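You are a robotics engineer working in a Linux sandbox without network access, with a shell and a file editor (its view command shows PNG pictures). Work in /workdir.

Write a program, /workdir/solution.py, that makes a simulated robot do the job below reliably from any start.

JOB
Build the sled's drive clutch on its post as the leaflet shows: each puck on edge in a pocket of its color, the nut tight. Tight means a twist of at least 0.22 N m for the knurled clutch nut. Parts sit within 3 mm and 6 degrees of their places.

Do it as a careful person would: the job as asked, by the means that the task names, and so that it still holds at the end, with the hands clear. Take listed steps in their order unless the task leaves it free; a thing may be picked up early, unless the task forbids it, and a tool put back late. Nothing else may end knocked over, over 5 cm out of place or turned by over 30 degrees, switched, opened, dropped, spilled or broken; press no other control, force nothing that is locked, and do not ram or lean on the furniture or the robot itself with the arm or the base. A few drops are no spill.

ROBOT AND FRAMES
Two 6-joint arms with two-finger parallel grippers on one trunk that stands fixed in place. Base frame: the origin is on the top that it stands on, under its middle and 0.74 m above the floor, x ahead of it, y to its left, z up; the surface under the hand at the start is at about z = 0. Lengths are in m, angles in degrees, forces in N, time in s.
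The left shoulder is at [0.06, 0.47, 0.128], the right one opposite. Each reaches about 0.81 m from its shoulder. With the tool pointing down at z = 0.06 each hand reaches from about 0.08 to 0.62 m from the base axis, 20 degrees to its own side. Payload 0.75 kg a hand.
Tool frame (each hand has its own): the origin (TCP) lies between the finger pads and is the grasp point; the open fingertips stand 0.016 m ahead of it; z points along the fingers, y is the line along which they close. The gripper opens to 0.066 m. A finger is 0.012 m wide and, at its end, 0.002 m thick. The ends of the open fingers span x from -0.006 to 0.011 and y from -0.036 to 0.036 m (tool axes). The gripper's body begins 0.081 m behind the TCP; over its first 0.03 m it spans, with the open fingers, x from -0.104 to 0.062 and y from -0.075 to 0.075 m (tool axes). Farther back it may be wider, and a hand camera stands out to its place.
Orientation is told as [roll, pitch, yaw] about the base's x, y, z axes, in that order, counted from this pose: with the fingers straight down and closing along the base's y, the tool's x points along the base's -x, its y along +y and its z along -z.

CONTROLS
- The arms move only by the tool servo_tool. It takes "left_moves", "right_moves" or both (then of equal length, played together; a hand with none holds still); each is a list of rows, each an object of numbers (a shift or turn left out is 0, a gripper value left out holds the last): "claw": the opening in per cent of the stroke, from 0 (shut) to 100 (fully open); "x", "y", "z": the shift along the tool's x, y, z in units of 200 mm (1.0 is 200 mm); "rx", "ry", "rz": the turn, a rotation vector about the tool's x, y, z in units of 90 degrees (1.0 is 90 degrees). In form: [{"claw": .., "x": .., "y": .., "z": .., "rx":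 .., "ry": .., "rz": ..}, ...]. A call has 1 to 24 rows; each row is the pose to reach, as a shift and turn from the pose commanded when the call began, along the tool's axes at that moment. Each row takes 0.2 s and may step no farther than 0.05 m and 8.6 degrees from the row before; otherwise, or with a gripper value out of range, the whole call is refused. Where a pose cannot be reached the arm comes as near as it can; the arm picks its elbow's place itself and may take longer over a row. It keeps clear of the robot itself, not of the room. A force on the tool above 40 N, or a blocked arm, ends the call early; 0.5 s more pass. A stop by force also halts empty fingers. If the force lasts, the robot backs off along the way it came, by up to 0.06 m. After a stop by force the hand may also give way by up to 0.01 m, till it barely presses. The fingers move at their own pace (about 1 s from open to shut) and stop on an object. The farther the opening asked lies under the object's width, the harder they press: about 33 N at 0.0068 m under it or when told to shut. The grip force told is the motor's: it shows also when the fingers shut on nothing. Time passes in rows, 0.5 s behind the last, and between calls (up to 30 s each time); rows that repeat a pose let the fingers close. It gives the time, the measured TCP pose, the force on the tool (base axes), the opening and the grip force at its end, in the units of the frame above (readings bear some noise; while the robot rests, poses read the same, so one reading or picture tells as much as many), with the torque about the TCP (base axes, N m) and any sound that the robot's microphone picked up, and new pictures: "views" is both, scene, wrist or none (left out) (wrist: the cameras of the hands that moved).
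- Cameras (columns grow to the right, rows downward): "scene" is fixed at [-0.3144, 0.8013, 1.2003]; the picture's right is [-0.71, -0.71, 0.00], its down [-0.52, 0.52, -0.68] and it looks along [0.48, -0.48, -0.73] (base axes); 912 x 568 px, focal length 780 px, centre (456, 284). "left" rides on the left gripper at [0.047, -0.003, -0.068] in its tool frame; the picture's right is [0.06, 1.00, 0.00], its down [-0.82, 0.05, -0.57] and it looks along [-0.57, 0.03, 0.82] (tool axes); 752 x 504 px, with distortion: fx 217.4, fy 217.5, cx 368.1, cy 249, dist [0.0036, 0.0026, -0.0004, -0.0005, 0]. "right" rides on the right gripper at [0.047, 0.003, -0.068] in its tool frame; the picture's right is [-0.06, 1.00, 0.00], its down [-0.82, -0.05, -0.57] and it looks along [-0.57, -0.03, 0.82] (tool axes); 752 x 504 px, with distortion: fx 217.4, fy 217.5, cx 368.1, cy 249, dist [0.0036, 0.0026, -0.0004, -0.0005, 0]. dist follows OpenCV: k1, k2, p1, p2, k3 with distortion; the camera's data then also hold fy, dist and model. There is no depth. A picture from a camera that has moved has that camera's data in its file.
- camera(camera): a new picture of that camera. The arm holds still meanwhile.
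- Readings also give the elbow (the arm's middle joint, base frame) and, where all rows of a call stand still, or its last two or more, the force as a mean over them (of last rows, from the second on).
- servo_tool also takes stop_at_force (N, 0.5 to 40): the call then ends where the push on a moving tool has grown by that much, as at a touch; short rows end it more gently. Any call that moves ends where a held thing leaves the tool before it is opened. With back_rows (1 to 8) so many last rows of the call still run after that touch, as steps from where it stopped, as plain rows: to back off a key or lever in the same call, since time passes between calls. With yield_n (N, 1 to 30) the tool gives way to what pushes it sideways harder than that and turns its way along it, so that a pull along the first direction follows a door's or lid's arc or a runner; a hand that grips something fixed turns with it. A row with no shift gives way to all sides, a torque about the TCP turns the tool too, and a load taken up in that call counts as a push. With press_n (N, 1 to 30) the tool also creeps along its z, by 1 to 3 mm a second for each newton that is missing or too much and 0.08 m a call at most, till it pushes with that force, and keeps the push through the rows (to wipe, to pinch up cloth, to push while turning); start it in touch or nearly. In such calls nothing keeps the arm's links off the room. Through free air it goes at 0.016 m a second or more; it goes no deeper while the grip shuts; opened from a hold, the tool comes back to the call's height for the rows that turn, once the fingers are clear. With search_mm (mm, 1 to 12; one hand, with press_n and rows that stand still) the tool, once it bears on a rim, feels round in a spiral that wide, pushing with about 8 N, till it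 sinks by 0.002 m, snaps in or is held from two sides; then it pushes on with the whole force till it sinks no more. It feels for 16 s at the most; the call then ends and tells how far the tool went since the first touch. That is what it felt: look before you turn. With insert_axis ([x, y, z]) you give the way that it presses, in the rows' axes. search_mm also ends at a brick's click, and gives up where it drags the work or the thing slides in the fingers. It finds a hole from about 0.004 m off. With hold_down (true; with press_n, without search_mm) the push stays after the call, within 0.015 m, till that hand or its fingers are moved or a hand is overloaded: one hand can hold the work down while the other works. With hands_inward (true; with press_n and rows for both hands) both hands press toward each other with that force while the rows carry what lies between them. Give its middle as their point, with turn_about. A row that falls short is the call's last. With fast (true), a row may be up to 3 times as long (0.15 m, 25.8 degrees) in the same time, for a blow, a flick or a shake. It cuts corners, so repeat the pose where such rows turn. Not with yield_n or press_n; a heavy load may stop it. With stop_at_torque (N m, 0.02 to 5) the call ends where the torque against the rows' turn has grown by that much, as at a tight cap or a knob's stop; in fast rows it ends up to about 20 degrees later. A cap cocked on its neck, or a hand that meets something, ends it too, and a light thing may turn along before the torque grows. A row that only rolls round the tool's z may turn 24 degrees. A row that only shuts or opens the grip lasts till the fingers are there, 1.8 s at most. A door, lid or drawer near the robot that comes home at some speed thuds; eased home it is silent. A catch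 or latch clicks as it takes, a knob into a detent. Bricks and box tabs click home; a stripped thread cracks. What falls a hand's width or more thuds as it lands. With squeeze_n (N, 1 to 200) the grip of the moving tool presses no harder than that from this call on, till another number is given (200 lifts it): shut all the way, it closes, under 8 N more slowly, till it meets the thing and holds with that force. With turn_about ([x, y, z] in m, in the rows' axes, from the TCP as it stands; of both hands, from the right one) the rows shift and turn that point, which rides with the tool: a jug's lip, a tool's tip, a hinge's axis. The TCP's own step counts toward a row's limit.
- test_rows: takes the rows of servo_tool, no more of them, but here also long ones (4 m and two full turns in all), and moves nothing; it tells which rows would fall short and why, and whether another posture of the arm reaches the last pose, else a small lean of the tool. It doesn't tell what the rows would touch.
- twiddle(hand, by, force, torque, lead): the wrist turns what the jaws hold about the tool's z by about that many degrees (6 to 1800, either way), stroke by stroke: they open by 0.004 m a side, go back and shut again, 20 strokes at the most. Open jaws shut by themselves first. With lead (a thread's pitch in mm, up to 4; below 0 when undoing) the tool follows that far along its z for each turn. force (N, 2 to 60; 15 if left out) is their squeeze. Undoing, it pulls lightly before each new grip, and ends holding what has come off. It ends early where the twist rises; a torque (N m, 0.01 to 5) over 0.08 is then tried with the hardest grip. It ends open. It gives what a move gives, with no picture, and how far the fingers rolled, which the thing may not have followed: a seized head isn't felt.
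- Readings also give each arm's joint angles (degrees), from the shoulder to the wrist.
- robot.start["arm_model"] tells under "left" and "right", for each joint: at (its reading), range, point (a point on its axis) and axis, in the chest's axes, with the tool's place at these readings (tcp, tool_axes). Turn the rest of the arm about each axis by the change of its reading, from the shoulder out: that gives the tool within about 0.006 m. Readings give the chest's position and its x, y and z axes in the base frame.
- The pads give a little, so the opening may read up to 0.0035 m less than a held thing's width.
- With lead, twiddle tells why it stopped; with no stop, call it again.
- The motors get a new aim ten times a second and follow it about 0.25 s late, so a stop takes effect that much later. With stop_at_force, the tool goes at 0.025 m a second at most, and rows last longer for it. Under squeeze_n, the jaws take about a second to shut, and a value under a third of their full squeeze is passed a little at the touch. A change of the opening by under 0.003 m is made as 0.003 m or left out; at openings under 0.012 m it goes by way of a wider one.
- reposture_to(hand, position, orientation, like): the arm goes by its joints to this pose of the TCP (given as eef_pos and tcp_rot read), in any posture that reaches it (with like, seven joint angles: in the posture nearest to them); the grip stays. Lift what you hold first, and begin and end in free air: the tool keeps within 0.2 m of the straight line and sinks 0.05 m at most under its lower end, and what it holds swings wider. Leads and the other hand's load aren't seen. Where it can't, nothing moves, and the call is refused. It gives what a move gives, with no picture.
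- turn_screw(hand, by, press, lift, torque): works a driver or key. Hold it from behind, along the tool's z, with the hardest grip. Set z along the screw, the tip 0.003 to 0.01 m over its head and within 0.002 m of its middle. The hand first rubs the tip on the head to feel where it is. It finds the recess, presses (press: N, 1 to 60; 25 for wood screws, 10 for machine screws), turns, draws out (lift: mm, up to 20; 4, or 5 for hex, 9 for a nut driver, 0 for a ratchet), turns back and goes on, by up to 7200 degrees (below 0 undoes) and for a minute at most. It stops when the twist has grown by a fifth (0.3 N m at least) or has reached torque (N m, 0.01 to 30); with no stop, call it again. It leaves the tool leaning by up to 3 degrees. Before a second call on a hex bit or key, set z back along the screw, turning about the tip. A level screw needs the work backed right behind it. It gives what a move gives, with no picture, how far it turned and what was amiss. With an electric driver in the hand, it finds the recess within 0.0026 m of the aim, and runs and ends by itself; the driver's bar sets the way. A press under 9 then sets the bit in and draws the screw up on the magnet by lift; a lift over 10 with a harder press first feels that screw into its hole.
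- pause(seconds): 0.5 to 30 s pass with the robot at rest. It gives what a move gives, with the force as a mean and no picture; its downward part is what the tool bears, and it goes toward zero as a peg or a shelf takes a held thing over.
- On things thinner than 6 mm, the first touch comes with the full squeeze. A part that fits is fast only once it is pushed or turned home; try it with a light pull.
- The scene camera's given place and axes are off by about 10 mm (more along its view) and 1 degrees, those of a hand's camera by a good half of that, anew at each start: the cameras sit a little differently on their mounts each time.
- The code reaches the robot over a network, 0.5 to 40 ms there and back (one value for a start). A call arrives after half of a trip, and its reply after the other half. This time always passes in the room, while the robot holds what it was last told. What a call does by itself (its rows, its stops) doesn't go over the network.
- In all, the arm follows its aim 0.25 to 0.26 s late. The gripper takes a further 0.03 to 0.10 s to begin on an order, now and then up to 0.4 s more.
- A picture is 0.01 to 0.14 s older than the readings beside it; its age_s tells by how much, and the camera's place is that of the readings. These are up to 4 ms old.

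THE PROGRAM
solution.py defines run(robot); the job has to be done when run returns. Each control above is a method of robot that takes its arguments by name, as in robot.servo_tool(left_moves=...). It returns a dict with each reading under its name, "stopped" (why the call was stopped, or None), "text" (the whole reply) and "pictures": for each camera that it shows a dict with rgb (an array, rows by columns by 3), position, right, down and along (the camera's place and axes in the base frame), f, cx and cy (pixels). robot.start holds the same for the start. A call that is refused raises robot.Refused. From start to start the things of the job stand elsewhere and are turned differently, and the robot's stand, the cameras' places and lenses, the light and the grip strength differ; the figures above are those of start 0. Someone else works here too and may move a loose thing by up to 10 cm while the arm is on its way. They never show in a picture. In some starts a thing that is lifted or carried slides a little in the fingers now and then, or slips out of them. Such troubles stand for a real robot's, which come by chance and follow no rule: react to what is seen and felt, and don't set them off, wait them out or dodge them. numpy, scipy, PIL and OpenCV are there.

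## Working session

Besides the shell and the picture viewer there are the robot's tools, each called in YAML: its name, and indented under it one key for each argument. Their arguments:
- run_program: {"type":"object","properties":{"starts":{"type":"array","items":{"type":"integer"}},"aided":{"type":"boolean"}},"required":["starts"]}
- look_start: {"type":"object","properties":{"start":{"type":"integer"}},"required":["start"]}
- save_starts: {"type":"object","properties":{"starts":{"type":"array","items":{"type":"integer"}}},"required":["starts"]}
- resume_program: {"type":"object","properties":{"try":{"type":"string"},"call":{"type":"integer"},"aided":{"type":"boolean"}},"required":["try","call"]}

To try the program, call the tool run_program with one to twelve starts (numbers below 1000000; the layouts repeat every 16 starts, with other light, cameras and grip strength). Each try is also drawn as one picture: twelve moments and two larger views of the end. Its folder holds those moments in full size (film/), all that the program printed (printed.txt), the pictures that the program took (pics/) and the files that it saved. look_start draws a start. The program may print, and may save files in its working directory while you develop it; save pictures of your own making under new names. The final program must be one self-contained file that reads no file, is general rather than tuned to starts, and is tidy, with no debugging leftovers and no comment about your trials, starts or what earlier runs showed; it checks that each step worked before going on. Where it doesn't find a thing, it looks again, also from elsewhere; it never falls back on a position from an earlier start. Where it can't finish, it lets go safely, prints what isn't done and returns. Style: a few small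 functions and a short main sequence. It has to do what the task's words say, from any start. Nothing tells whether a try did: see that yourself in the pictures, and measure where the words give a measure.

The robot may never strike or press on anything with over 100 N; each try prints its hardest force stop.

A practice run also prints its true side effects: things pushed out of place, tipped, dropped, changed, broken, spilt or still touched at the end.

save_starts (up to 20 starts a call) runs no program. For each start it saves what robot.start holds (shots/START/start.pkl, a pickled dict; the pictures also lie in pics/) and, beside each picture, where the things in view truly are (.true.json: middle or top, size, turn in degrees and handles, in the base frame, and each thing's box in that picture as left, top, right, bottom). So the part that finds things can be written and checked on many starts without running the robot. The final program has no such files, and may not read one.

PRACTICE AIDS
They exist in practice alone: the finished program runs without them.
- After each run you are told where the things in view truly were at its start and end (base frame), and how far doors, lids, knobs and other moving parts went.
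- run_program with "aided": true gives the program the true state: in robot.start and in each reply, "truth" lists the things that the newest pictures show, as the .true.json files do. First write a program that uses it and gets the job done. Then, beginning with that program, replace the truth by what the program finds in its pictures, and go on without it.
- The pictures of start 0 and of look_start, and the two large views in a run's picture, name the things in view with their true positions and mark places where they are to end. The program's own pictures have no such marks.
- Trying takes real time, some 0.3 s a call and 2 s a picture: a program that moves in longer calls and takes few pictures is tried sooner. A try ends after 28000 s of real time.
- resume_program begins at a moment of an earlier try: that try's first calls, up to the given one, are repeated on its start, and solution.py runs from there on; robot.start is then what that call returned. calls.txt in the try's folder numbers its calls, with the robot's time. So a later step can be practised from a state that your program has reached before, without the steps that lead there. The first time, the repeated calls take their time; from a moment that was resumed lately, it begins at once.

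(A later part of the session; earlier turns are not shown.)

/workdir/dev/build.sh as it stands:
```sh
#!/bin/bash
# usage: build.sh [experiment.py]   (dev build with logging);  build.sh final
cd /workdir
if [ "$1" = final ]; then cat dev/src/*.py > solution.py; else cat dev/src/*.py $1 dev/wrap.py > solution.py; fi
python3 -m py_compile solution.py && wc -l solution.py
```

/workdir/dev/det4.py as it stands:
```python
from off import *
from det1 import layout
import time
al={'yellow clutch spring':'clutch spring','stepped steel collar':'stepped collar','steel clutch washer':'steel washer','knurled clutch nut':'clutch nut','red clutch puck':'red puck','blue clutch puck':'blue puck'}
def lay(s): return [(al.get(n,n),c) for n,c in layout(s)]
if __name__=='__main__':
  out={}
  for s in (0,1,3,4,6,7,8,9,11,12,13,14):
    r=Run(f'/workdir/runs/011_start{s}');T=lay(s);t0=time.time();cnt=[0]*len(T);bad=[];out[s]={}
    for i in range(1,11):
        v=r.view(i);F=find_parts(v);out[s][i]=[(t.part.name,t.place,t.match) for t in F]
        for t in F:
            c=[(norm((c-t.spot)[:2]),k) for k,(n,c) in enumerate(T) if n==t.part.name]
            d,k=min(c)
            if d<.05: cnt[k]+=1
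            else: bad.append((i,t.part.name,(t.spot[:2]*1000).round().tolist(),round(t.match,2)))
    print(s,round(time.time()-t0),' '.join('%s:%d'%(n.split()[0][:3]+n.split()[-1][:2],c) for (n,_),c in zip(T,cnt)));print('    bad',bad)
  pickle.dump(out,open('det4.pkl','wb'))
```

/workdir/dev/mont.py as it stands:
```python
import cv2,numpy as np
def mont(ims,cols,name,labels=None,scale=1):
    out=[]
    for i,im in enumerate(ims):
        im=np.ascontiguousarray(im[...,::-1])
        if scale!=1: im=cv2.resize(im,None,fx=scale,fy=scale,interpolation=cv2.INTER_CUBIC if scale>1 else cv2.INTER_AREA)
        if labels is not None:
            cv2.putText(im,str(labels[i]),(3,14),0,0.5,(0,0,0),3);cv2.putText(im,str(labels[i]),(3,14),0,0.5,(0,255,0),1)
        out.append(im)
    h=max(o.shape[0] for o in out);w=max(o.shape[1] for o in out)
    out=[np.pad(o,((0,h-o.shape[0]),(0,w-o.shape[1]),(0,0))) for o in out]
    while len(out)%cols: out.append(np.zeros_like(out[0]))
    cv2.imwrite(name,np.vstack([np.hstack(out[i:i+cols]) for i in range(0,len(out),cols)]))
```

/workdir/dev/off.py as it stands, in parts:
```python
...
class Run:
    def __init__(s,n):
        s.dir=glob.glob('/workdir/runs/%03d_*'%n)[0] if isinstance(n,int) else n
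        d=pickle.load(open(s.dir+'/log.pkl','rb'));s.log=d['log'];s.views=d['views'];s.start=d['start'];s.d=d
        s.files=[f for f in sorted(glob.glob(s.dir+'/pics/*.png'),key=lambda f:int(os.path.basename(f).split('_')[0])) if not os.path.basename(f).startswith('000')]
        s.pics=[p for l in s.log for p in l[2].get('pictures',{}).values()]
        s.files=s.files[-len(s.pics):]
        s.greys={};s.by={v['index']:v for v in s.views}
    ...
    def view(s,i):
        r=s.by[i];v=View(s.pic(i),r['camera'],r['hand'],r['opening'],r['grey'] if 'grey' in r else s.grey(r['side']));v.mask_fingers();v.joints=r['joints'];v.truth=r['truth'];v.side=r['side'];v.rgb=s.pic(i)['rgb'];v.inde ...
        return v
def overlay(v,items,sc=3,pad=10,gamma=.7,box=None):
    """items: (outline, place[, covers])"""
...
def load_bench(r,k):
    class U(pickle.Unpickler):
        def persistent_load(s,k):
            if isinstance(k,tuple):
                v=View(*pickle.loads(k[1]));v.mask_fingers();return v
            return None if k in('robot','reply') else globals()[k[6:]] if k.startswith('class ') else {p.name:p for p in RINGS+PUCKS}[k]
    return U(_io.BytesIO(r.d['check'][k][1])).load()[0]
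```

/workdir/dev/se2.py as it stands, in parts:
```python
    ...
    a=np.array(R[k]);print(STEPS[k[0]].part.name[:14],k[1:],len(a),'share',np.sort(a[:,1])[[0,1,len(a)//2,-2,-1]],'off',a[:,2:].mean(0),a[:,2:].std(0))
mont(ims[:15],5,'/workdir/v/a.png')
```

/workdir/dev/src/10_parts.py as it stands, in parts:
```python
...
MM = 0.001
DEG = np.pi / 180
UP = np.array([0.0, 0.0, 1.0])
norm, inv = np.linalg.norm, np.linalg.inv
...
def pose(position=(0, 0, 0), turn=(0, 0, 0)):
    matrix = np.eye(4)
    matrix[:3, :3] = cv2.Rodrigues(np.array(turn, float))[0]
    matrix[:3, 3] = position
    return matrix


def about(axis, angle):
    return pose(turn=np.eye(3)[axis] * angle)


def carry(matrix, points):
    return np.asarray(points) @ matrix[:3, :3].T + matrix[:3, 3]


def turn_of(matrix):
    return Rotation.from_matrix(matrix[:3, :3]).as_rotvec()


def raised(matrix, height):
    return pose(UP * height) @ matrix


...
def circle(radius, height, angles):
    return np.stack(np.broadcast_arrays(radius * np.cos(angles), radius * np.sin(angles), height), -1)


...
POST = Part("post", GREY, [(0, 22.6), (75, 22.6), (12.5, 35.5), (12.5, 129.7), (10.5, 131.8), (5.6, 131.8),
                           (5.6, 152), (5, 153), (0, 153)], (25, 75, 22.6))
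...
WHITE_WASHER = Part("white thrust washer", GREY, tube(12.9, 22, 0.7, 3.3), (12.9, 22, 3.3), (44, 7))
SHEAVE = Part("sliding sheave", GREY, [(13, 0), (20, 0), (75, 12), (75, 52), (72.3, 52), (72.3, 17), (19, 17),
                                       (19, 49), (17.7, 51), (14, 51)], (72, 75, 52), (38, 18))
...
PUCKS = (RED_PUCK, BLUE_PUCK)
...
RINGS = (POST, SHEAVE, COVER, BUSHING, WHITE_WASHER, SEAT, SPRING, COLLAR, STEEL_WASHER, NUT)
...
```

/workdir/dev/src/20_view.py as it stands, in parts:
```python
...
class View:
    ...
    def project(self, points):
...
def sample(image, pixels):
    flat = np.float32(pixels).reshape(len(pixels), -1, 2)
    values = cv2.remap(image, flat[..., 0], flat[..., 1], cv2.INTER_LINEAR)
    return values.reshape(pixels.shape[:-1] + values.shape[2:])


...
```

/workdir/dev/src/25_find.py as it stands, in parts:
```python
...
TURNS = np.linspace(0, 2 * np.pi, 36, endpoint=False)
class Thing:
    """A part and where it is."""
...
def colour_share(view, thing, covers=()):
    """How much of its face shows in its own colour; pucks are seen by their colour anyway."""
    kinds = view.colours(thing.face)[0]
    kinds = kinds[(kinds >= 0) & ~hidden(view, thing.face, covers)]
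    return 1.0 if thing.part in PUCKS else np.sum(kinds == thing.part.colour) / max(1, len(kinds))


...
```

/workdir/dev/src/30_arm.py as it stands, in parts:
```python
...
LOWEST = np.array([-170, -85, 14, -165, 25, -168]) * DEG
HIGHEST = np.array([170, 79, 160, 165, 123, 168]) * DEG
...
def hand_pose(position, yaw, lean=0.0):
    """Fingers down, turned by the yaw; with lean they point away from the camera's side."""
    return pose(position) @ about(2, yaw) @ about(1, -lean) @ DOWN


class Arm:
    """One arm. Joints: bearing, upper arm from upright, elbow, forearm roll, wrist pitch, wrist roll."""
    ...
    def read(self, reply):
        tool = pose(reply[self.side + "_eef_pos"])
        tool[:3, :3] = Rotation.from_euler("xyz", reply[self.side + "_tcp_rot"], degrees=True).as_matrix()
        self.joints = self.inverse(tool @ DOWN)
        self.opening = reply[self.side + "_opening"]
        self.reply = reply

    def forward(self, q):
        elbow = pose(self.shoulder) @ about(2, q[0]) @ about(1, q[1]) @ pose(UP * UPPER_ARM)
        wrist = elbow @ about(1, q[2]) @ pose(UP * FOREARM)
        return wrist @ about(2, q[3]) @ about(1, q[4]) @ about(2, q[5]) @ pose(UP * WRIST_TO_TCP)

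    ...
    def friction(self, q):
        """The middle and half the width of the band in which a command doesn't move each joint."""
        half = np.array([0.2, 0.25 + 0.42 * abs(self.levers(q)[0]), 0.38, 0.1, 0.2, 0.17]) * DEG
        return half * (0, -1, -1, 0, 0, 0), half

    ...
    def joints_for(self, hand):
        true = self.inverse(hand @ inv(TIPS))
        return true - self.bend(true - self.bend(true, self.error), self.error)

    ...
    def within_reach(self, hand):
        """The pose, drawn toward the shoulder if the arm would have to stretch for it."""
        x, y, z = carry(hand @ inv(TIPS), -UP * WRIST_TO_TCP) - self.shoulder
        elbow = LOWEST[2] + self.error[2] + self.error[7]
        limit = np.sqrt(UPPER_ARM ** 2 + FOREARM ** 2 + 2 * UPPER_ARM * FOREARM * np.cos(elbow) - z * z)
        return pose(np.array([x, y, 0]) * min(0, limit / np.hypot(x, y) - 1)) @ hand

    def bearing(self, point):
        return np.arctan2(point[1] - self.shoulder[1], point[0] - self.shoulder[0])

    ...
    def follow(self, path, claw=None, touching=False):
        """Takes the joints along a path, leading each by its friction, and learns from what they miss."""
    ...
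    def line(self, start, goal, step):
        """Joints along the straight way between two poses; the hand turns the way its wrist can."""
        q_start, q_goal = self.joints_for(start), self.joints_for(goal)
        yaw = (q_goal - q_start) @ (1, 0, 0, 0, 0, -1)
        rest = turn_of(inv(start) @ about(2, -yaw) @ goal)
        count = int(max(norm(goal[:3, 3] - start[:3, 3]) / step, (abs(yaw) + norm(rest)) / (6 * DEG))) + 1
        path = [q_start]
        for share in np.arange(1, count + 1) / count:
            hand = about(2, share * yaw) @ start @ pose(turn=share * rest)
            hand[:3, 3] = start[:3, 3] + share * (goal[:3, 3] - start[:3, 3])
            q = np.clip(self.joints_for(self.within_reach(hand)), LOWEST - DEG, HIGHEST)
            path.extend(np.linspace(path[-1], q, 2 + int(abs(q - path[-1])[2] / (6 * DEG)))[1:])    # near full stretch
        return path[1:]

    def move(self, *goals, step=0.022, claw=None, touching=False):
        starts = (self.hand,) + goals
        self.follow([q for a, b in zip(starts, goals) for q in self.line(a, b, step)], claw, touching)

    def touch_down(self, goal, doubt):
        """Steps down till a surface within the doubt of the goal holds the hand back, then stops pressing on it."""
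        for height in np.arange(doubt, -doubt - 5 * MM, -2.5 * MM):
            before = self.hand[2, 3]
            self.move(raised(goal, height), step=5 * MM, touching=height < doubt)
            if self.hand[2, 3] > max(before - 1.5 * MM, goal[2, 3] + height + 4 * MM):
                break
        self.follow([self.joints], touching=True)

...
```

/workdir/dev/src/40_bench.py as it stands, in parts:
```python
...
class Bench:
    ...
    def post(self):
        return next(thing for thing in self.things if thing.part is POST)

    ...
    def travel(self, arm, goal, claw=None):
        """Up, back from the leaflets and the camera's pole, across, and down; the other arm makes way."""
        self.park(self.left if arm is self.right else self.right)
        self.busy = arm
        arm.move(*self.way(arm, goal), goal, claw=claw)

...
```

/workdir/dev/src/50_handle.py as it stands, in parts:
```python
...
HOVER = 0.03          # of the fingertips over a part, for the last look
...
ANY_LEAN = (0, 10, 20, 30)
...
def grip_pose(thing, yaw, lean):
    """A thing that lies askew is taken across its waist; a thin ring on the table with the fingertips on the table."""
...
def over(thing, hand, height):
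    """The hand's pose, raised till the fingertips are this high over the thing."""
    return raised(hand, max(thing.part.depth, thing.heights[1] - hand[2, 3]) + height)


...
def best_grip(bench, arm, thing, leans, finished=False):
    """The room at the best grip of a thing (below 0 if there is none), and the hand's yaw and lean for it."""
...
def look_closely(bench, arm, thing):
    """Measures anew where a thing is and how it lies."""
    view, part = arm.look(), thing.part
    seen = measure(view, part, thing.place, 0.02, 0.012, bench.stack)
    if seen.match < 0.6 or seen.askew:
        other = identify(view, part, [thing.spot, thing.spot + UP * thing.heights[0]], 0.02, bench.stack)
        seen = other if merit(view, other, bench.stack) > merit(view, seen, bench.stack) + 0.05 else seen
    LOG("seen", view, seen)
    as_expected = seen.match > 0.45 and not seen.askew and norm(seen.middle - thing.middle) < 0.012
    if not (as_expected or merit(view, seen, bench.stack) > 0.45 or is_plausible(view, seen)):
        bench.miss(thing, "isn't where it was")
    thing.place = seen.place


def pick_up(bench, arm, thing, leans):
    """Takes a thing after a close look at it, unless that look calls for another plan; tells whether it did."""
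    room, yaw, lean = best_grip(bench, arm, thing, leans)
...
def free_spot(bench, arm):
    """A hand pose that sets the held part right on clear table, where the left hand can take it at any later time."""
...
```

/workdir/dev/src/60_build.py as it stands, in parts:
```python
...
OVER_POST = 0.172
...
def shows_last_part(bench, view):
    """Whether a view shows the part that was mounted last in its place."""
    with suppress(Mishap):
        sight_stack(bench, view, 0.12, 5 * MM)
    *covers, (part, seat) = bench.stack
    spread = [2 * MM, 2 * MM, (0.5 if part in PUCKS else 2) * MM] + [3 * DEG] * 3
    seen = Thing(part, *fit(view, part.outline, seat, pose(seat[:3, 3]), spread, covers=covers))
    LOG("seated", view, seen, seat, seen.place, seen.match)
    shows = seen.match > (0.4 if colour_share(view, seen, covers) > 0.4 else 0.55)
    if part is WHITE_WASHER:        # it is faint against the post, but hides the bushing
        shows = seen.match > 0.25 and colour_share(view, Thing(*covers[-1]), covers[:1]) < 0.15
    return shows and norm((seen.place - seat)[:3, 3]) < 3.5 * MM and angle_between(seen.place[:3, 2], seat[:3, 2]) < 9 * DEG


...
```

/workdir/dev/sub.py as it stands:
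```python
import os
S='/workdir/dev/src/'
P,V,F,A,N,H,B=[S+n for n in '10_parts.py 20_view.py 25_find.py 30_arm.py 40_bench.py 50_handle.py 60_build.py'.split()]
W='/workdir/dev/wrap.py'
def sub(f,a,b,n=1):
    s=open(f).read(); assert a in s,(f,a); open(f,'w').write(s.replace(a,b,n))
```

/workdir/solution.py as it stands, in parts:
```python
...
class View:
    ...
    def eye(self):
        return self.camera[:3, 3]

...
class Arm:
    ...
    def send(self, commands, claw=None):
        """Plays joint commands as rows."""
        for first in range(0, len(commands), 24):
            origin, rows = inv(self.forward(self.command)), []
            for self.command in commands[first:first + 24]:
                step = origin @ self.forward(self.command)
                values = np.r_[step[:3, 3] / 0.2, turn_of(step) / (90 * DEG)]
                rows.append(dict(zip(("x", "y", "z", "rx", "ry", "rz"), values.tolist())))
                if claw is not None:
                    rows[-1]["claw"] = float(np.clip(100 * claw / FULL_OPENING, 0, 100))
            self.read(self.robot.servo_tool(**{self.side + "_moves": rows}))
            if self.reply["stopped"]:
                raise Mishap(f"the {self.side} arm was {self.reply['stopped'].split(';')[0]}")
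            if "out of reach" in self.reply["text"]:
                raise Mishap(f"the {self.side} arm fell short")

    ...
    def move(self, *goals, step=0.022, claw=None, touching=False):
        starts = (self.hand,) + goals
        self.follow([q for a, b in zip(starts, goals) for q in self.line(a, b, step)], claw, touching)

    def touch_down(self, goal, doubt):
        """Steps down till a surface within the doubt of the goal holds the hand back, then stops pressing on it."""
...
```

```bash
cd /workdir; sed -n '/===== 1 /,$p' runs/035_start98/dev.txt | cut -c1-170 | head -40; sed -n 14,34p runs/035_start107/dev.txt | cut -c1-200; grep -n "!!" runs/035_start107/dev.txt | cut -c1-200
```

```text
  checkpoint ===== 1 call 80 t 197
  seen #23 white thrust washer [466.3 -10.2  14.2] tilt 0 m0.69 TRUE [465  -5] z14 tilt0
  gripped left [-1.9 -0.  -2.9] open 42.5 tipz 10.7 lean 30 F21
  aside left [135.  110.    2.4] got [135.5 106.3   4.2] [-0.2  1.  -0.2]
  seen #24 white thrust washer [136.  105.7   1.2] tilt 0 m0.75 TRUE [134 110] z0 tilt0
  gripped left [ 0.8 -0.  -0.5] open 42.5 tipz 0.6 lean 0 F22
  held #25 shift [ 0.4  0.4 -0.2] turn [ 0.3 -0.7  0. ] m0.35 open 42.5
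  stack #25 [302.9 125.6  -0.7] tilt [0.4 0. ] yaw 0.0 m0.46
  sighted [ 17.2 -23.2] z171.4 tilt [-0.1  0.5] TRUE [ 17. -23.] z169 tilt1
  held #26 shift [-0.2 -0.3  0.4] turn [-0.3 -0.6 -0. ] m0.33 open 42.5
  stack #26 [302.8 125.4  -0.2] tilt [0.2 0.1] yaw 0.0 m0.49
  sighted [-1.2 -0.3] z137.6 tilt [-0.6  0.5] TRUE [-1.  0.] z136 tilt1
  settled [-0.2  0.1] z138.3 tilt [-0.7  0.5] call 120
  through [-0.1  0.2] z122.2 tilt [ 0.5 -1.4] TRUE [-0.  1.] z120 tilt3
  held #27 shift [ 0.6  0.3 -0.9] turn [-0.   0.5 -0. ] m0.40 open 42.5
  low [-0.1  0.2] z122.2 tilt [ 0.5 -1.4] call 122
  stack #28 [303.  125.   -0.4] tilt [ 0.4 -0.1] yaw 0.0 m0.38
  seated #28 white thrust washer [-0.1 -0.3 -0.4] a0 m0.09 TRUE [299 131] z58 tilt0
  stack #29 [303.2 125.5  -0.4] tilt [0.3 0.2] yaw 0.0 m0.46
  seated #29 white thrust washer [ 0.4 -0.2 -0.4] a0 m0.14 TRUE [299 131] z58 tilt0
  stack #30 [302.5 125.1  -0.3] tilt [ 0.3 -0.3] yaw 0.0 m0.36
  seated #30 white thrust washer [-0.1  0.  -0.1] a0 m0.10 TRUE [299 131] z58 tilt0
  MISHAP 131 the white thrust washer isn't in its place
  stack #31 [303.1 125.1  -0. ] tilt [0.4 0. ] yaw 0.0 m0.34
  seated #31 white thrust washer [-0.2 -0.2 -0.4] a0 m0.11 TRUE [299 131] z58 tilt0
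  stack #32 [303.1 125.4   0.1] tilt [0.3 0.2] yaw 0.0 m0.36
  seated #32 white thrust washer [-1.1  1.2  0.2] a0 m0.09 TRUE [299 131] z58 tilt0
  stack #33 [302.5 125.2  -0.2] tilt [ 0.3 -0.4] yaw 0.0 m0.39
  seated #33 white thrust washer [-0.1  0.4 -0.2] a0 m0.09 TRUE [299 131] z58 tilt0
  caught #35 [303.  124.8 129.4] tilt 0 m0.23 merit 0.23
  caught #35 [318.5  68.4  28.4] tilt 0 m0.15 merit 0.15
  caught #36 [303.  125.4  57.5] tilt 0 m0.34 merit 0.34
  caught #36 [321.   67.1  29.3] tilt 0 m0.09 merit 0.09
  caught #37 [299.4 126.4 119.2] tilt 0 m0.25 merit 0.25
  caught #37 [337.3  76.3  28.9] tilt 0 m0.10 merit 0.10
  caught #38 [301.9 118.  152. ] tilt 0 m0.11 merit 0.11
  caught #38 [320.7  69.   29.3] tilt 0 m0.14 merit 0.14
  stack #19 [248.6 125.8   0.3] tilt [0. 0.] yaw 0.0 m0.59
  seated #19 bronze bushing [-0.2  0.6 -0.8] a2 m0.15 TRUE [334  58] z0 tilt0
  stack #20 [248.1 125.2  -0.1] tilt [-0.2 -0.2] yaw -0.0 m0.60
  seated #20 bronze bushing [ 0.3  0.  -1.2] a3 m0.17 TRUE [334  58] z0 tilt0
  found #21 bronze bushing [332.9  53.6   8.8] tilt 0 m0.79 TRUE [334  58] z0 tilt0
  seen #22 bronze bushing [333.4  52.7  -0.3] tilt 0 m0.67 TRUE [334  58] z0 tilt0
  gripped left [-0.7  0.1 11.2] open 34.7 tipz 10.9 lean 0 F28
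   !! 68 servo_tool stopped in row 5 (left hand): the held thing left the tool; the commanded pose is now the measured one []
  MISHAP 68 the left arm was stopped in row 5 (left hand): the held thing left the tool
  caught #25 [243.5 120.4 123.5] tilt 47 m0.35 merit 0.20
  caught #25 [261.6  51.8  42.7] tilt 34 m0.32 merit 0.32
  caught #26 [243.  132.3 137.1] tilt 43 m0.26 merit 0.11
  caught #26 [260.3 148.   40.1] tilt 20 m0.73 merit 0.58
  new [260.3 148.   40.1] now 0.03 before 0.01
  caught #27 [243.5 115.2 130.9] tilt 47 m0.24 merit 0.09
  caught #27 [227.4 126.1  46.5] tilt 17 m0.73 merit 0.58
  new [227.4 126.1  46.5] now 0.03 before 0.02
  caught #28 [249.  116.1 126.2] tilt 40 m0.26 merit 0.11
  caught #28 [262.1  54.1  42.9] tilt 23 m0.30 merit 0.30
  found #32 bronze bushing [269.1  36.4  13.2] tilt 90 m0.57 TRUE [268  43] z-6 tilt90
  seen #33 bronze bushing [270.9  28.7  17.8] tilt 90 m0.84 TRUE [268  43] z-6 tilt90
10:   !! 47 servo_tool stopped in row 5 (left hand): the held thing left the tool; the commanded pose is now the measured one []
21:   !! 68 servo_tool stopped in row 5 (left hand): the held thing left the tool; the commanded pose is now the measured one []
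36:   !! 106 servo_tool None ['left hand out of reach, approached as far as the arm can: row 11 (row 11: joint 5 at its end (1 is at the shoulder); short by 0.01 m and 1.0 degrees)']
57:   !! 203 servo_tool stopped in row 6 (left hand): the force on the tool passed its limit at 43 N (the readings are from after the  []
83:   !! 320 servo_tool stopped in row 6 (left hand): the force on the tool passed its limit at 42 N (the readings are from after the  []
```

```bash
cd /workdir/dev; python3 - <<'E'
from off import *
ims=[]
P={p.name:p for p in RINGS+PUCKS}
for run,i in (('035_start98',22),('035_start98',25),('035_start98',28),('035_start98',29),('035_start98',36),('035_start107',22),('035_start107',35),('035_start107',26)):
    r=Run('/workdir/runs/'+run);v=r.view(i)
    items=[(P[n].outline,pl) for tag,j,n,pl in r.d['events'] if j==i and tag in('held','seated','seen')]
    im=overlay(v,items if i in(28,) else [],sc=2,gamma=1,box=[260,100,480,320]).copy();cv2.putText(im,str(i),(5,20),0,.7,(255,0,0),2);ims.append(im)
mont(ims,4,'/workdir/v/a.png')
E
```

```text
(no output)
```

View /workdir/v/a.png

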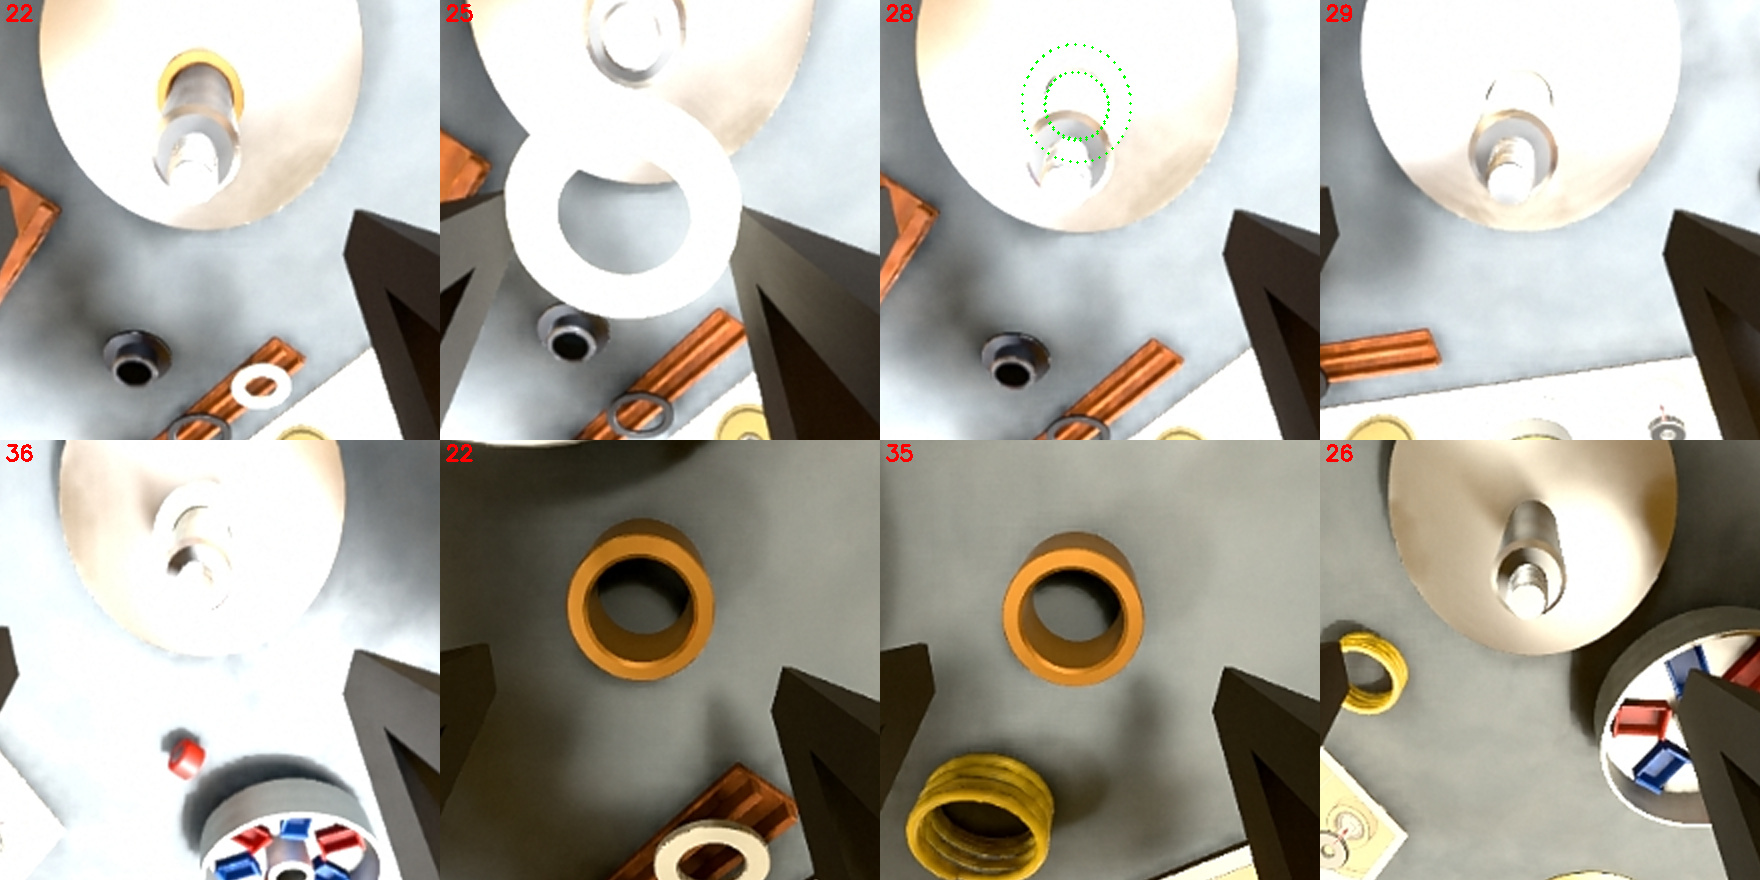

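```bash
cd /workdir/dev; python3 - <<'E'
from sub import *
a=open(A).read();i=a.index('        path = [q_start]');j=a.index('    def touch_down')
sub(A,a[i:j],'''        for share in np.arange(1, count + 1) / count:
            hand = about(2, share * yaw) @ start @ pose(turn=share * rest)
            hand[:3, 3] = start[:3, 3] + share * (goal[:3, 3] - start[:3, 3])
            yield np.clip(self.joints_for(self.within_reach(hand)), LOWEST - DEG, HIGHEST)

    def move(self, *goals, step=0.022, claw=None, touching=False):
        """Goes through these poses, in finer steps where a joint would have to hurry, as near full stretch."""
        path = [self.joints]
        for start, goal in zip((self.hand,) + goals, goals):
            for q in self.line(start, goal, step):
                path.extend(np.linspace(path[-1], q, 2 + int(abs(q - path[-1]).max() / (6.5 * DEG)))[1:])
        self.follow(path[1:], claw, touching)

''')
sub(H,'''    thing.place = seen.place

''','''    thing.place = seen.place
    if part.reversible and seen.place[2, 2] < 0:
        thing.place = seen.place @ pose(UP * 2 * part.middle) @ about(0, np.pi)

''')
sub(B,'''    if part is WHITE_WASHER:        # it is faint against the post, but hides the bushing
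        shows = seen.match > 0.25 and colour_share(view, Thing(*covers[-1]), covers[:1]) < 0.15''',
'''    if part is WHITE_WASHER:        # it is faint against the post's disc or lost in its glare, but hides the bushing
        glare = np.mean(sample(view.image, view.project(carry(seat, circle(0.026, 0, TURNS)))) > 235)
        shows = seen.match > 0.25 * (1 - glare) and colour_share(view, Thing(*covers[-1]), covers[:1]) < 0.15''')
E
grep -n "\.line(" *.py src/*.py; cat pl1.py | head -30
```

```text
grip.py:12:        cv2.line(im,((k+140)*2,0),((k+140)*2,560),(0,255,0) if k else (255,0,0),1) if k%40==0 else 0;cv2.putText(im,str(k),((k+140)*2,10),0,.33,(255,255,255))
grip.py:14:        cv2.line(im,(0,(k+240)*2),(560,(k+240)*2),(0,255,0) if k else (255,0,0),1) if k%40==0 else 0;cv2.putText(im,str(k),(0,(k+240)*2),0,.33,(255,255,255))
sol_022.py:695:        self.follow([q for a, b in zip(starts, goals) for q in self.line(a, b, step)], claw, touching)
sol_032.py:718:        self.follow([q for a, b in zip(starts, goals) for q in self.line(a, b, step)], claw, touching)
sol_035.py:720:        self.follow([q for a, b in zip(starts, goals) for q in self.line(a, b, step)], claw, touching)
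src/30_arm.py:161:            for q in self.line(start, goal, step):
from off import *
from det4 import lay
import time
LOG=lambda *a:None
P={p.name:p for p in STOCK}
def bench_true(s):
    b=Bench.__new__(Bench);b.left,b.right=fake_arm('left'),fake_arm('right');b.mounted=[]
    d=pickle.load(open(f'/tmp/bench{s}.pkl','rb'));b.fixtures=d['fixtures'];b.wood=d['wood'];b.front=d['front']
    b.things=[Thing(P[n],pl,m) for n,pl,m in d['things']];b.left.error,b.right.error=d['err']
    if s==12: b.things.append(Thing(COLLAR,pose((.678,-.33,0))))
    b.find_rail()
    return b
if __name__=='__main__':
  for s in (0,1,3,4,6,7,8,9,11,12,13,14)[int(sys.argv[1])::2]:
    b=bench_true(s);t0=time.time();o=[]
    for t in sorted(b.things,key=lambda t:(list(STOCK).index(t.part),-t.spot[1])):
        if t.part is POST: continue
        fin=t.part not in (BUSHING,WHITE_WASHER,SHEAVE);g=best_grip(b,b.left,t,leans_for(t.part),fin)
        txt='%s:L%d,%d,%d'%(t.part.name.split()[0][:2]+t.part.name.split()[-1][:2],g[0]*1000,g[1]/DEG,g[2]/DEG)
        if g[0]<ENOUGH_ROOM:
            arm=max((b.left,b.right),key=lambda a:min(.012,best_grip(b,a,t,ANY_LEAN,fin)[0]));g=best_grip(b,arm,t,ANY_LEAN,fin)
            txt=txt.split(':')[0]+':>%s%d,%d,%d'%(arm.side[0],g[0]*1000,g[1]/DEG,g[2]/DEG)
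            if g[0]<ENOUGH_ROOM: txt+='!!!'
            else:
                held=Thing(t.part,inv(grip_pose(t,g[1],g[2]))@t.place)
                try: arm.held=held;arm.opening=t.width;h=free_spot(b,arm);txt+='@%d,%d'%tuple(h[:2,3]*1000)
                except Trouble: txt+='@NONE'
        o.append(txt)
    print(s,round(time.time()-t0),'rail %d'%(b.rail/DEG),' '.join(o),flush=True)
```

save_starts:
  starts: [2000,2001,2002,2003,2004,2005,2006,2007,2008,2009,2010,2011,2012,2013,2014,2015,2016,2017,2018,2019]

```text
shots/2000: start.pkl, pics/000_scene.true.json, pics/000_right.true.json, pics/000_left.true.json
shots/2001: start.pkl, pics/000_scene.true.json, pics/000_right.true.json, pics/000_left.true.json
shots/2002: start.pkl, pics/000_scene.true.json, pics/000_right.true.json, pics/000_left.true.json
shots/2003: start.pkl, pics/000_scene.true.json, pics/000_right.true.json, pics/000_left.true.json
shots/2004: start.pkl, pics/000_scene.true.json, pics/000_right.true.json, pics/000_left.true.json
shots/2005: start.pkl, pics/000_scene.true.json, pics/000_right.true.json, pics/000_left.true.json
shots/2006: start.pkl, pics/000_scene.true.json, pics/000_right.true.json, pics/000_left.true.json
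shots/2007: start.pkl, pics/000_scene.true.json, pics/000_right.true.json, pics/000_left.true.json
shots/2008: start.pkl, pics/000_scene.true.json, pics/000_right.true.json, pics/000_left.true.json
shots/2009: start.pkl, pics/000_scene.true.json, pics/000_right.true.json, pics/000_left.true.json
shots/2010: start.pkl, pics/000_scene.true.json, pics/000_right.true.json, pics/000_left.true.json
shots/2011: start.pkl, pics/000_scene.true.json, pics/000_right.true.json, pics/000_left.true.json
shots/2012: start.pkl, pics/000_scene.true.json, pics/000_right.true.json, pics/000_left.true.json
shots/2013: start.pkl, pics/000_scene.true.json, pics/000_right.true.json, pics/000_left.true.json
shots/2014: start.pkl, pics/000_scene.true.json, pics/000_right.true.json, pics/000_left.true.json
shots/2015: start.pkl, pics/000_scene.true.json, pics/000_right.true.json, pics/000_left.true.json
shots/2016: start.pkl, pics/000_scene.true.json, pics/000_right.true.json, pics/000_left.true.json
shots/2017: start.pkl, pics/000_scene.true.json, pics/000_right.true.json, pics/000_left.true.json
shots/2018: start.pkl, pics/000_scene.true.json, pics/000_right.true.json, pics/000_left.true.json
shots/2019: start.pkl, pics/000_scene.true.json, pics/000_right.true.json, pics/000_left.true.json
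```

save_starts:
  starts: [2020,2021,2022,2023,2024,2025,2026,2027,2028,2029,2030,2031,2032,2033,2034,2035,2036,2037,2038,2039]

```text
shots/2020: start.pkl, pics/000_scene.true.json, pics/000_right.true.json, pics/000_left.true.json
shots/2021: start.pkl, pics/000_scene.true.json, pics/000_right.true.json, pics/000_left.true.json
shots/2022: start.pkl, pics/000_scene.true.json, pics/000_right.true.json, pics/000_left.true.json
shots/2023: start.pkl, pics/000_scene.true.json, pics/000_right.true.json, pics/000_left.true.json
shots/2024: start.pkl, pics/000_scene.true.json, pics/000_right.true.json, pics/000_left.true.json
shots/2025: start.pkl, pics/000_scene.true.json, pics/000_right.true.json, pics/000_left.true.json
shots/2026: start.pkl, pics/000_scene.true.json, pics/000_right.true.json, pics/000_left.true.json
shots/2027: start.pkl, pics/000_scene.true.json, pics/000_right.true.json, pics/000_left.true.json
shots/2028: start.pkl, pics/000_scene.true.json, pics/000_right.true.json, pics/000_left.true.json
shots/2029: start.pkl, pics/000_scene.true.json, pics/000_right.true.json, pics/000_left.true.json
shots/2030: start.pkl, pics/000_scene.true.json, pics/000_right.true.json, pics/000_left.true.json
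shots/2031: start.pkl, pics/000_scene.true.json, pics/000_right.true.json, pics/000_left.true.json
shots/2032: start.pkl, pics/000_scene.true.json, pics/000_right.true.json, pics/000_left.true.json
shots/2033: start.pkl, pics/000_scene.true.json, pics/000_right.true.json, pics/000_left.true.json
shots/2034: start.pkl, pics/000_scene.true.json, pics/000_right.true.json, pics/000_left.true.json
shots/2035: start.pkl, pics/000_scene.true.json, pics/000_right.true.json, pics/000_left.true.json
shots/2036: start.pkl, pics/000_scene.true.json, pics/000_right.true.json, pics/000_left.true.json
shots/2037: start.pkl, pics/000_scene.true.json, pics/000_right.true.json, pics/000_left.true.json
shots/2038: start.pkl, pics/000_scene.true.json, pics/000_right.true.json, pics/000_left.true.json
shots/2039: start.pkl, pics/000_scene.true.json, pics/000_right.true.json, pics/000_left.true.json
```

save_starts:
  starts: [2040,2041,2042,2043,2044,2045,2046,2047,2048,2049,2050,2051,2052,2053,2054,2055,2056,2057,2058,98]

```text
shots/2040: start.pkl, pics/000_scene.true.json, pics/000_right.true.json, pics/000_left.true.json
shots/2041: start.pkl, pics/000_scene.true.json, pics/000_right.true.json, pics/000_left.true.json
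shots/2042: start.pkl, pics/000_scene.true.json, pics/000_right.true.json, pics/000_left.true.json
shots/2043: start.pkl, pics/000_scene.true.json, pics/000_right.true.json, pics/000_left.true.json
shots/2044: start.pkl, pics/000_scene.true.json, pics/000_right.true.json, pics/000_left.true.json
shots/2045: start.pkl, pics/000_scene.true.json, pics/000_right.true.json, pics/000_left.true.json
shots/2046: start.pkl, pics/000_scene.true.json, pics/000_right.true.json, pics/000_left.true.json
shots/2047: start.pkl, pics/000_scene.true.json, pics/000_right.true.json, pics/000_left.true.json
shots/2048: start.pkl, pics/000_scene.true.json, pics/000_right.true.json, pics/000_left.true.json
shots/2049: start.pkl, pics/000_scene.true.json, pics/000_right.true.json, pics/000_left.true.json
shots/2050: start.pkl, pics/000_scene.true.json, pics/000_right.true.json, pics/000_left.true.json
shots/2051: start.pkl, pics/000_scene.true.json, pics/000_right.true.json, pics/000_left.true.json
shots/2052: start.pkl, pics/000_scene.true.json, pics/000_right.true.json, pics/000_left.true.json
shots/2053: start.pkl, pics/000_scene.true.json, pics/000_right.true.json, pics/000_left.true.json
shots/2054: start.pkl, pics/000_scene.true.json, pics/000_right.true.json, pics/000_left.true.json
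shots/2055: start.pkl, pics/000_scene.true.json, pics/000_right.true.json, pics/000_left.true.json
shots/2056: start.pkl, pics/000_scene.true.json, pics/000_right.true.json, pics/000_left.true.json
shots/2057: start.pkl, pics/000_scene.true.json, pics/000_right.true.json, pics/000_left.true.json
shots/2058: start.pkl, pics/000_scene.true.json, pics/000_right.true.json, pics/000_left.true.json
shots/98: start.pkl, pics/000_scene.true.json, pics/000_right.true.json, pics/000_left.true.json
```

```bash
cd /workdir/dev; cat > light.py <<'E'
import glob,cv2,numpy as np,os,sys
from mont import mont
R=[]
for d in glob.glob('/workdir/shots/*'):
    s=int(os.path.basename(d))
    for side in ('left','right'):
        im=cv2.imread(f'{d}/pics/000_{side}.png')[...,::-1].astype(np.float32);top=im[:200]
        g=np.median(top,(0,1));noise=np.median(abs(top-cv2.GaussianBlur(top,(0,0),1.5)))
        gy=im.mean(2);a=cv2.GaussianBlur(gy,(0,0),1);b=cv2.GaussianBlur(gy,(0,0),2.5)
        sharp=np.percentile(np.hypot(*np.gradient(a)),99.7)/np.percentile(np.hypot(*np.gradient(b)),99.7)
        R.append((s,side[0],g.mean(),np.mean(im.min(2)>245),noise/g.mean(),np.log(g[0]/g[2]),sharp))
for k,n in ((2,'grey'),(3,'blown'),(4,'noise'),(5,'cast'),(6,'sharp')):
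    L=sorted(R,key=lambda r:r[k]);f=lambda r:'%d%s %.3g'%(r[0],r[1],r[k])
    print(n,'LOW',[f(r) for r in L[:6]],'med %.3g'%L[len(L)//2][k],'HIGH',[f(r) for r in L[-6:]])
print([r for r in R if r[0]==98])
E
python3 light.py
```

```text
grey LOW ['2048l 102', '2050l 103', '2001l 107', '2009l 109', '2050r 110', '2010l 112'] med 139 HIGH ['2013r 183', '2012l 185', '13r 186', '2017r 187', '2053l 191', '98l 240']
blown LOW ['2019l 0', '2035r 0', '2057l 0', '2023l 0', '2050l 0', '2020l 0'] med 0.00249 HIGH ['2007l 0.0718', '2034l 0.084', '2009r 0.0852', '13r 0.101', '2053l 0.102', '98l 0.278']
noise LOW ['98l 0.00275', '2028r 0.00371', '2047r 0.00431', '2014r 0.00447', '3l 0.00451', '2018l 0.00457'] med 0.0074 HIGH ['2011l 0.0137', '2056l 0.0139', '2015l 0.014', '2010l 0.0145', '2058r 0.0148', '2050l 0.0156']
cast LOW ['2024l -0.179', '2050l -0.175', '2009r -0.162', '2046r -0.154', '0l -0.128', '2024r -0.124'] med 0.0292 HIGH ['2044l 0.209', '2049l 0.232', '2001l 0.236', '2045l 0.239', '1l 0.288', '13l 0.325']
sharp LOW ['2014r 1.63', '2053r 1.65', '2055l 1.65', '13l 1.66', '2030r 1.67', '2015r 1.68'] med 1.92 HIGH ['2007l 2.1', '2031l 2.13', '2049r 2.14', '2003r 2.14', '2039l 2.15', '2023l 2.17']
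[(98, 'l', np.float32(239.66667), np.float64(0.27816299392097266), np.float32(0.0027460726), np.float32(-0.04593711), np.float32(2.0292358)), (98, 'r', np.float32(141.66667), np.float64(0.0), np.float32(0.006743451), np.float32(-0.070951715), np.float32(1.9786079))]
```

```bash
cd /workdir/dev; cat > dry.py <<'E'
"""dry run of travels: row sizes and joint ranges"""
from off import *
worst=dict(step=0,turn=0,over=-9,rows=0,n=0)
def send(self,commands,claw=None):
    for q in commands:
        d=inv(self.forward(self.command))@self.forward(q);self.command=q
        worst['step']=max(worst['step'],norm(d[:3,3]));worst['turn']=max(worst['turn'],norm(turn_of(d))/DEG);worst['over']=max(worst['over'],np.max(q-HIGHEST)/DEG,np.max(LOWEST-q)/DEG);worst['rows']+=1
    worst['n']+=1;self.joints=commands[-1]-self.friction(commands[-1])[0]-self.bias
Arm.send=send
rng=np.random.default_rng(0)
for d in sys.argv[1:]:
    b=load_bench(Run('/workdir/runs/'+d),0)
    for k in worst: worst[k]=0
    for t in b.things:
        if t.part is POST: continue
        for arm in (b.left,b.right):
            room,yaw,lean=best_grip(b,arm,t,ANY_LEAN)
            if room<0: continue
            g=grip_pose(t,yaw,lean);b.travel(arm,over(t,g,HOVER));arm.move(g,step=4*MM);arm.move(raised(g,HOVER),step=8*MM)
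            arm.held=Thing(t.part,inv(g)@t.place);arm.opening=t.width
            if t.part not in (SHEAVE,): b.travel(arm,raised(free_spot(b,arm),.025))
            arm.held=None
            b.travel(b.left,hand_pose(b.post.spot+UP*OVER_POST,b.left.bearing(b.post.spot)+rng.uniform(-150,150)*DEG))
    print(d,{k:round(float(x),3) for k,x in worst.items()},flush=True)
E
(python3 dry.py 035_start100 035_start107 >/tmp/a.txt 2>&1 & python3 dry.py 035_start106 035_start109 > /tmp/b.txt 2>&1; wait); cat /tmp/a.txt /tmp/b.txt; cd ..; dev/build.sh
```

```text
035_start100 {'step': 0.046, 'turn': 6.455, 'over': 0.765, 'rows': 3554.0, 'n': 128.0}
035_start107 {'step': 0.047, 'turn': 6.349, 'over': 0.818, 'rows': 3605.0, 'n': 140.0}
035_start106 {'step': 0.048, 'turn': 7.33, 'over': 0.736, 'rows': 3376.0, 'n': 122.0}
035_start109 {'step': 0.044, 'turn': 6.569, 'over': 1.03, 'rows': 3353.0, 'n': 122.0}
1653 solution.py
```

```bash
cd /workdir/dev; python3 - <<'E'
from sub import *
a=open(A).read();i=a.index('        """Goes through these poses, in finer');j=a.index('    def touch_down')
sub(A,a[i:j],'''        starts = (self.hand,) + goals
        self.follow([q for a, b in zip(starts, goals) for q in self.line(a, b, step)], claw, touching)

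''')
sub(A,'''        """Plays joint commands as rows."""
        for first in range(0, len(commands), 24):
            origin, rows = inv(self.forward(self.command)), []
            for self.command in commands[first:first + 24]:''','''        """Plays joint commands as rows; a step that is long for the tool, or for a joint, takes several."""
        path = [self.command]
        for q in commands:
            step = inv(self.forward(path[-1])) @ self.forward(q)
            size = max(norm(step[:3, 3]) / 0.04, norm(turn_of(step)) / (8 * DEG), abs(q - path[-1]).max() / (8 * DEG))
            path.extend(np.linspace(path[-1], q, 2 + int(size))[1:])
        for first in range(1, len(path), 24):
            origin, rows = inv(self.forward(self.command)), []
            for self.command in path[first:first + 24]:''')
s=open('dry.py').read()
s=s.replace("def send(self,commands,claw=None):\n    for q in commands:","""class Rob:
    def __init__(s,arm): s.arm=arm
    def servo_tool(s,**k):
        last=np.eye(4)
        for row in list(k.values())[0]:
            T=pose(np.array([row[k] for k in 'xyz'])*.2,np.array([row[k] for k in('rx','ry','rz')])*np.pi/2);d=inv(last)@T;last=T
            worst['step']=max(worst['step'],norm(d[:3,3]));worst['turn']=max(worst['turn'],norm(turn_of(d))/DEG);worst['rows']+=1
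        worst['n']+=1;return dict(stopped=None,text='')
def read(self,reply): self.reply=reply;self.joints=self.command-self.friction(self.command)[0]-self.bias
Arm.read=read
def send(self,commands,claw=None):
    for q in commands:""").replace("Arm.send=send\n","").replace("    for k in worst: worst[k]=0\n","    for k in worst: worst[k]=0\n    for a in (b.left,b.right): a.robot=Rob(a)\n")
open('dry.py','w').write(s)
E
(python3 dry.py 035_start100 035_start107 >/tmp/a.txt 2>&1 & python3 dry.py 035_start106 035_start109 > /tmp/b.txt 2>&1; wait); cat /tmp/a.txt /tmp/b.txt; cd ..; dev/build.sh; cp solution.py dev/sol_036.py
```

```text
035_start100 {'step': 0.04, 'turn': 6.455, 'over': 0.0, 'rows': 3461.0, 'n': 206.0}
035_start107 {'step': 0.04, 'turn': 6.349, 'over': 0.0, 'rows': 3478.0, 'n': 214.0}
035_start106 {'step': 0.04, 'turn': 7.33, 'over': 0.0, 'rows': 3228.0, 'n': 193.0}
035_start109 {'step': 0.04, 'turn': 6.569, 'over': 0.0, 'rows': 3257.0, 'n': 203.0}
1654 solution.py
```

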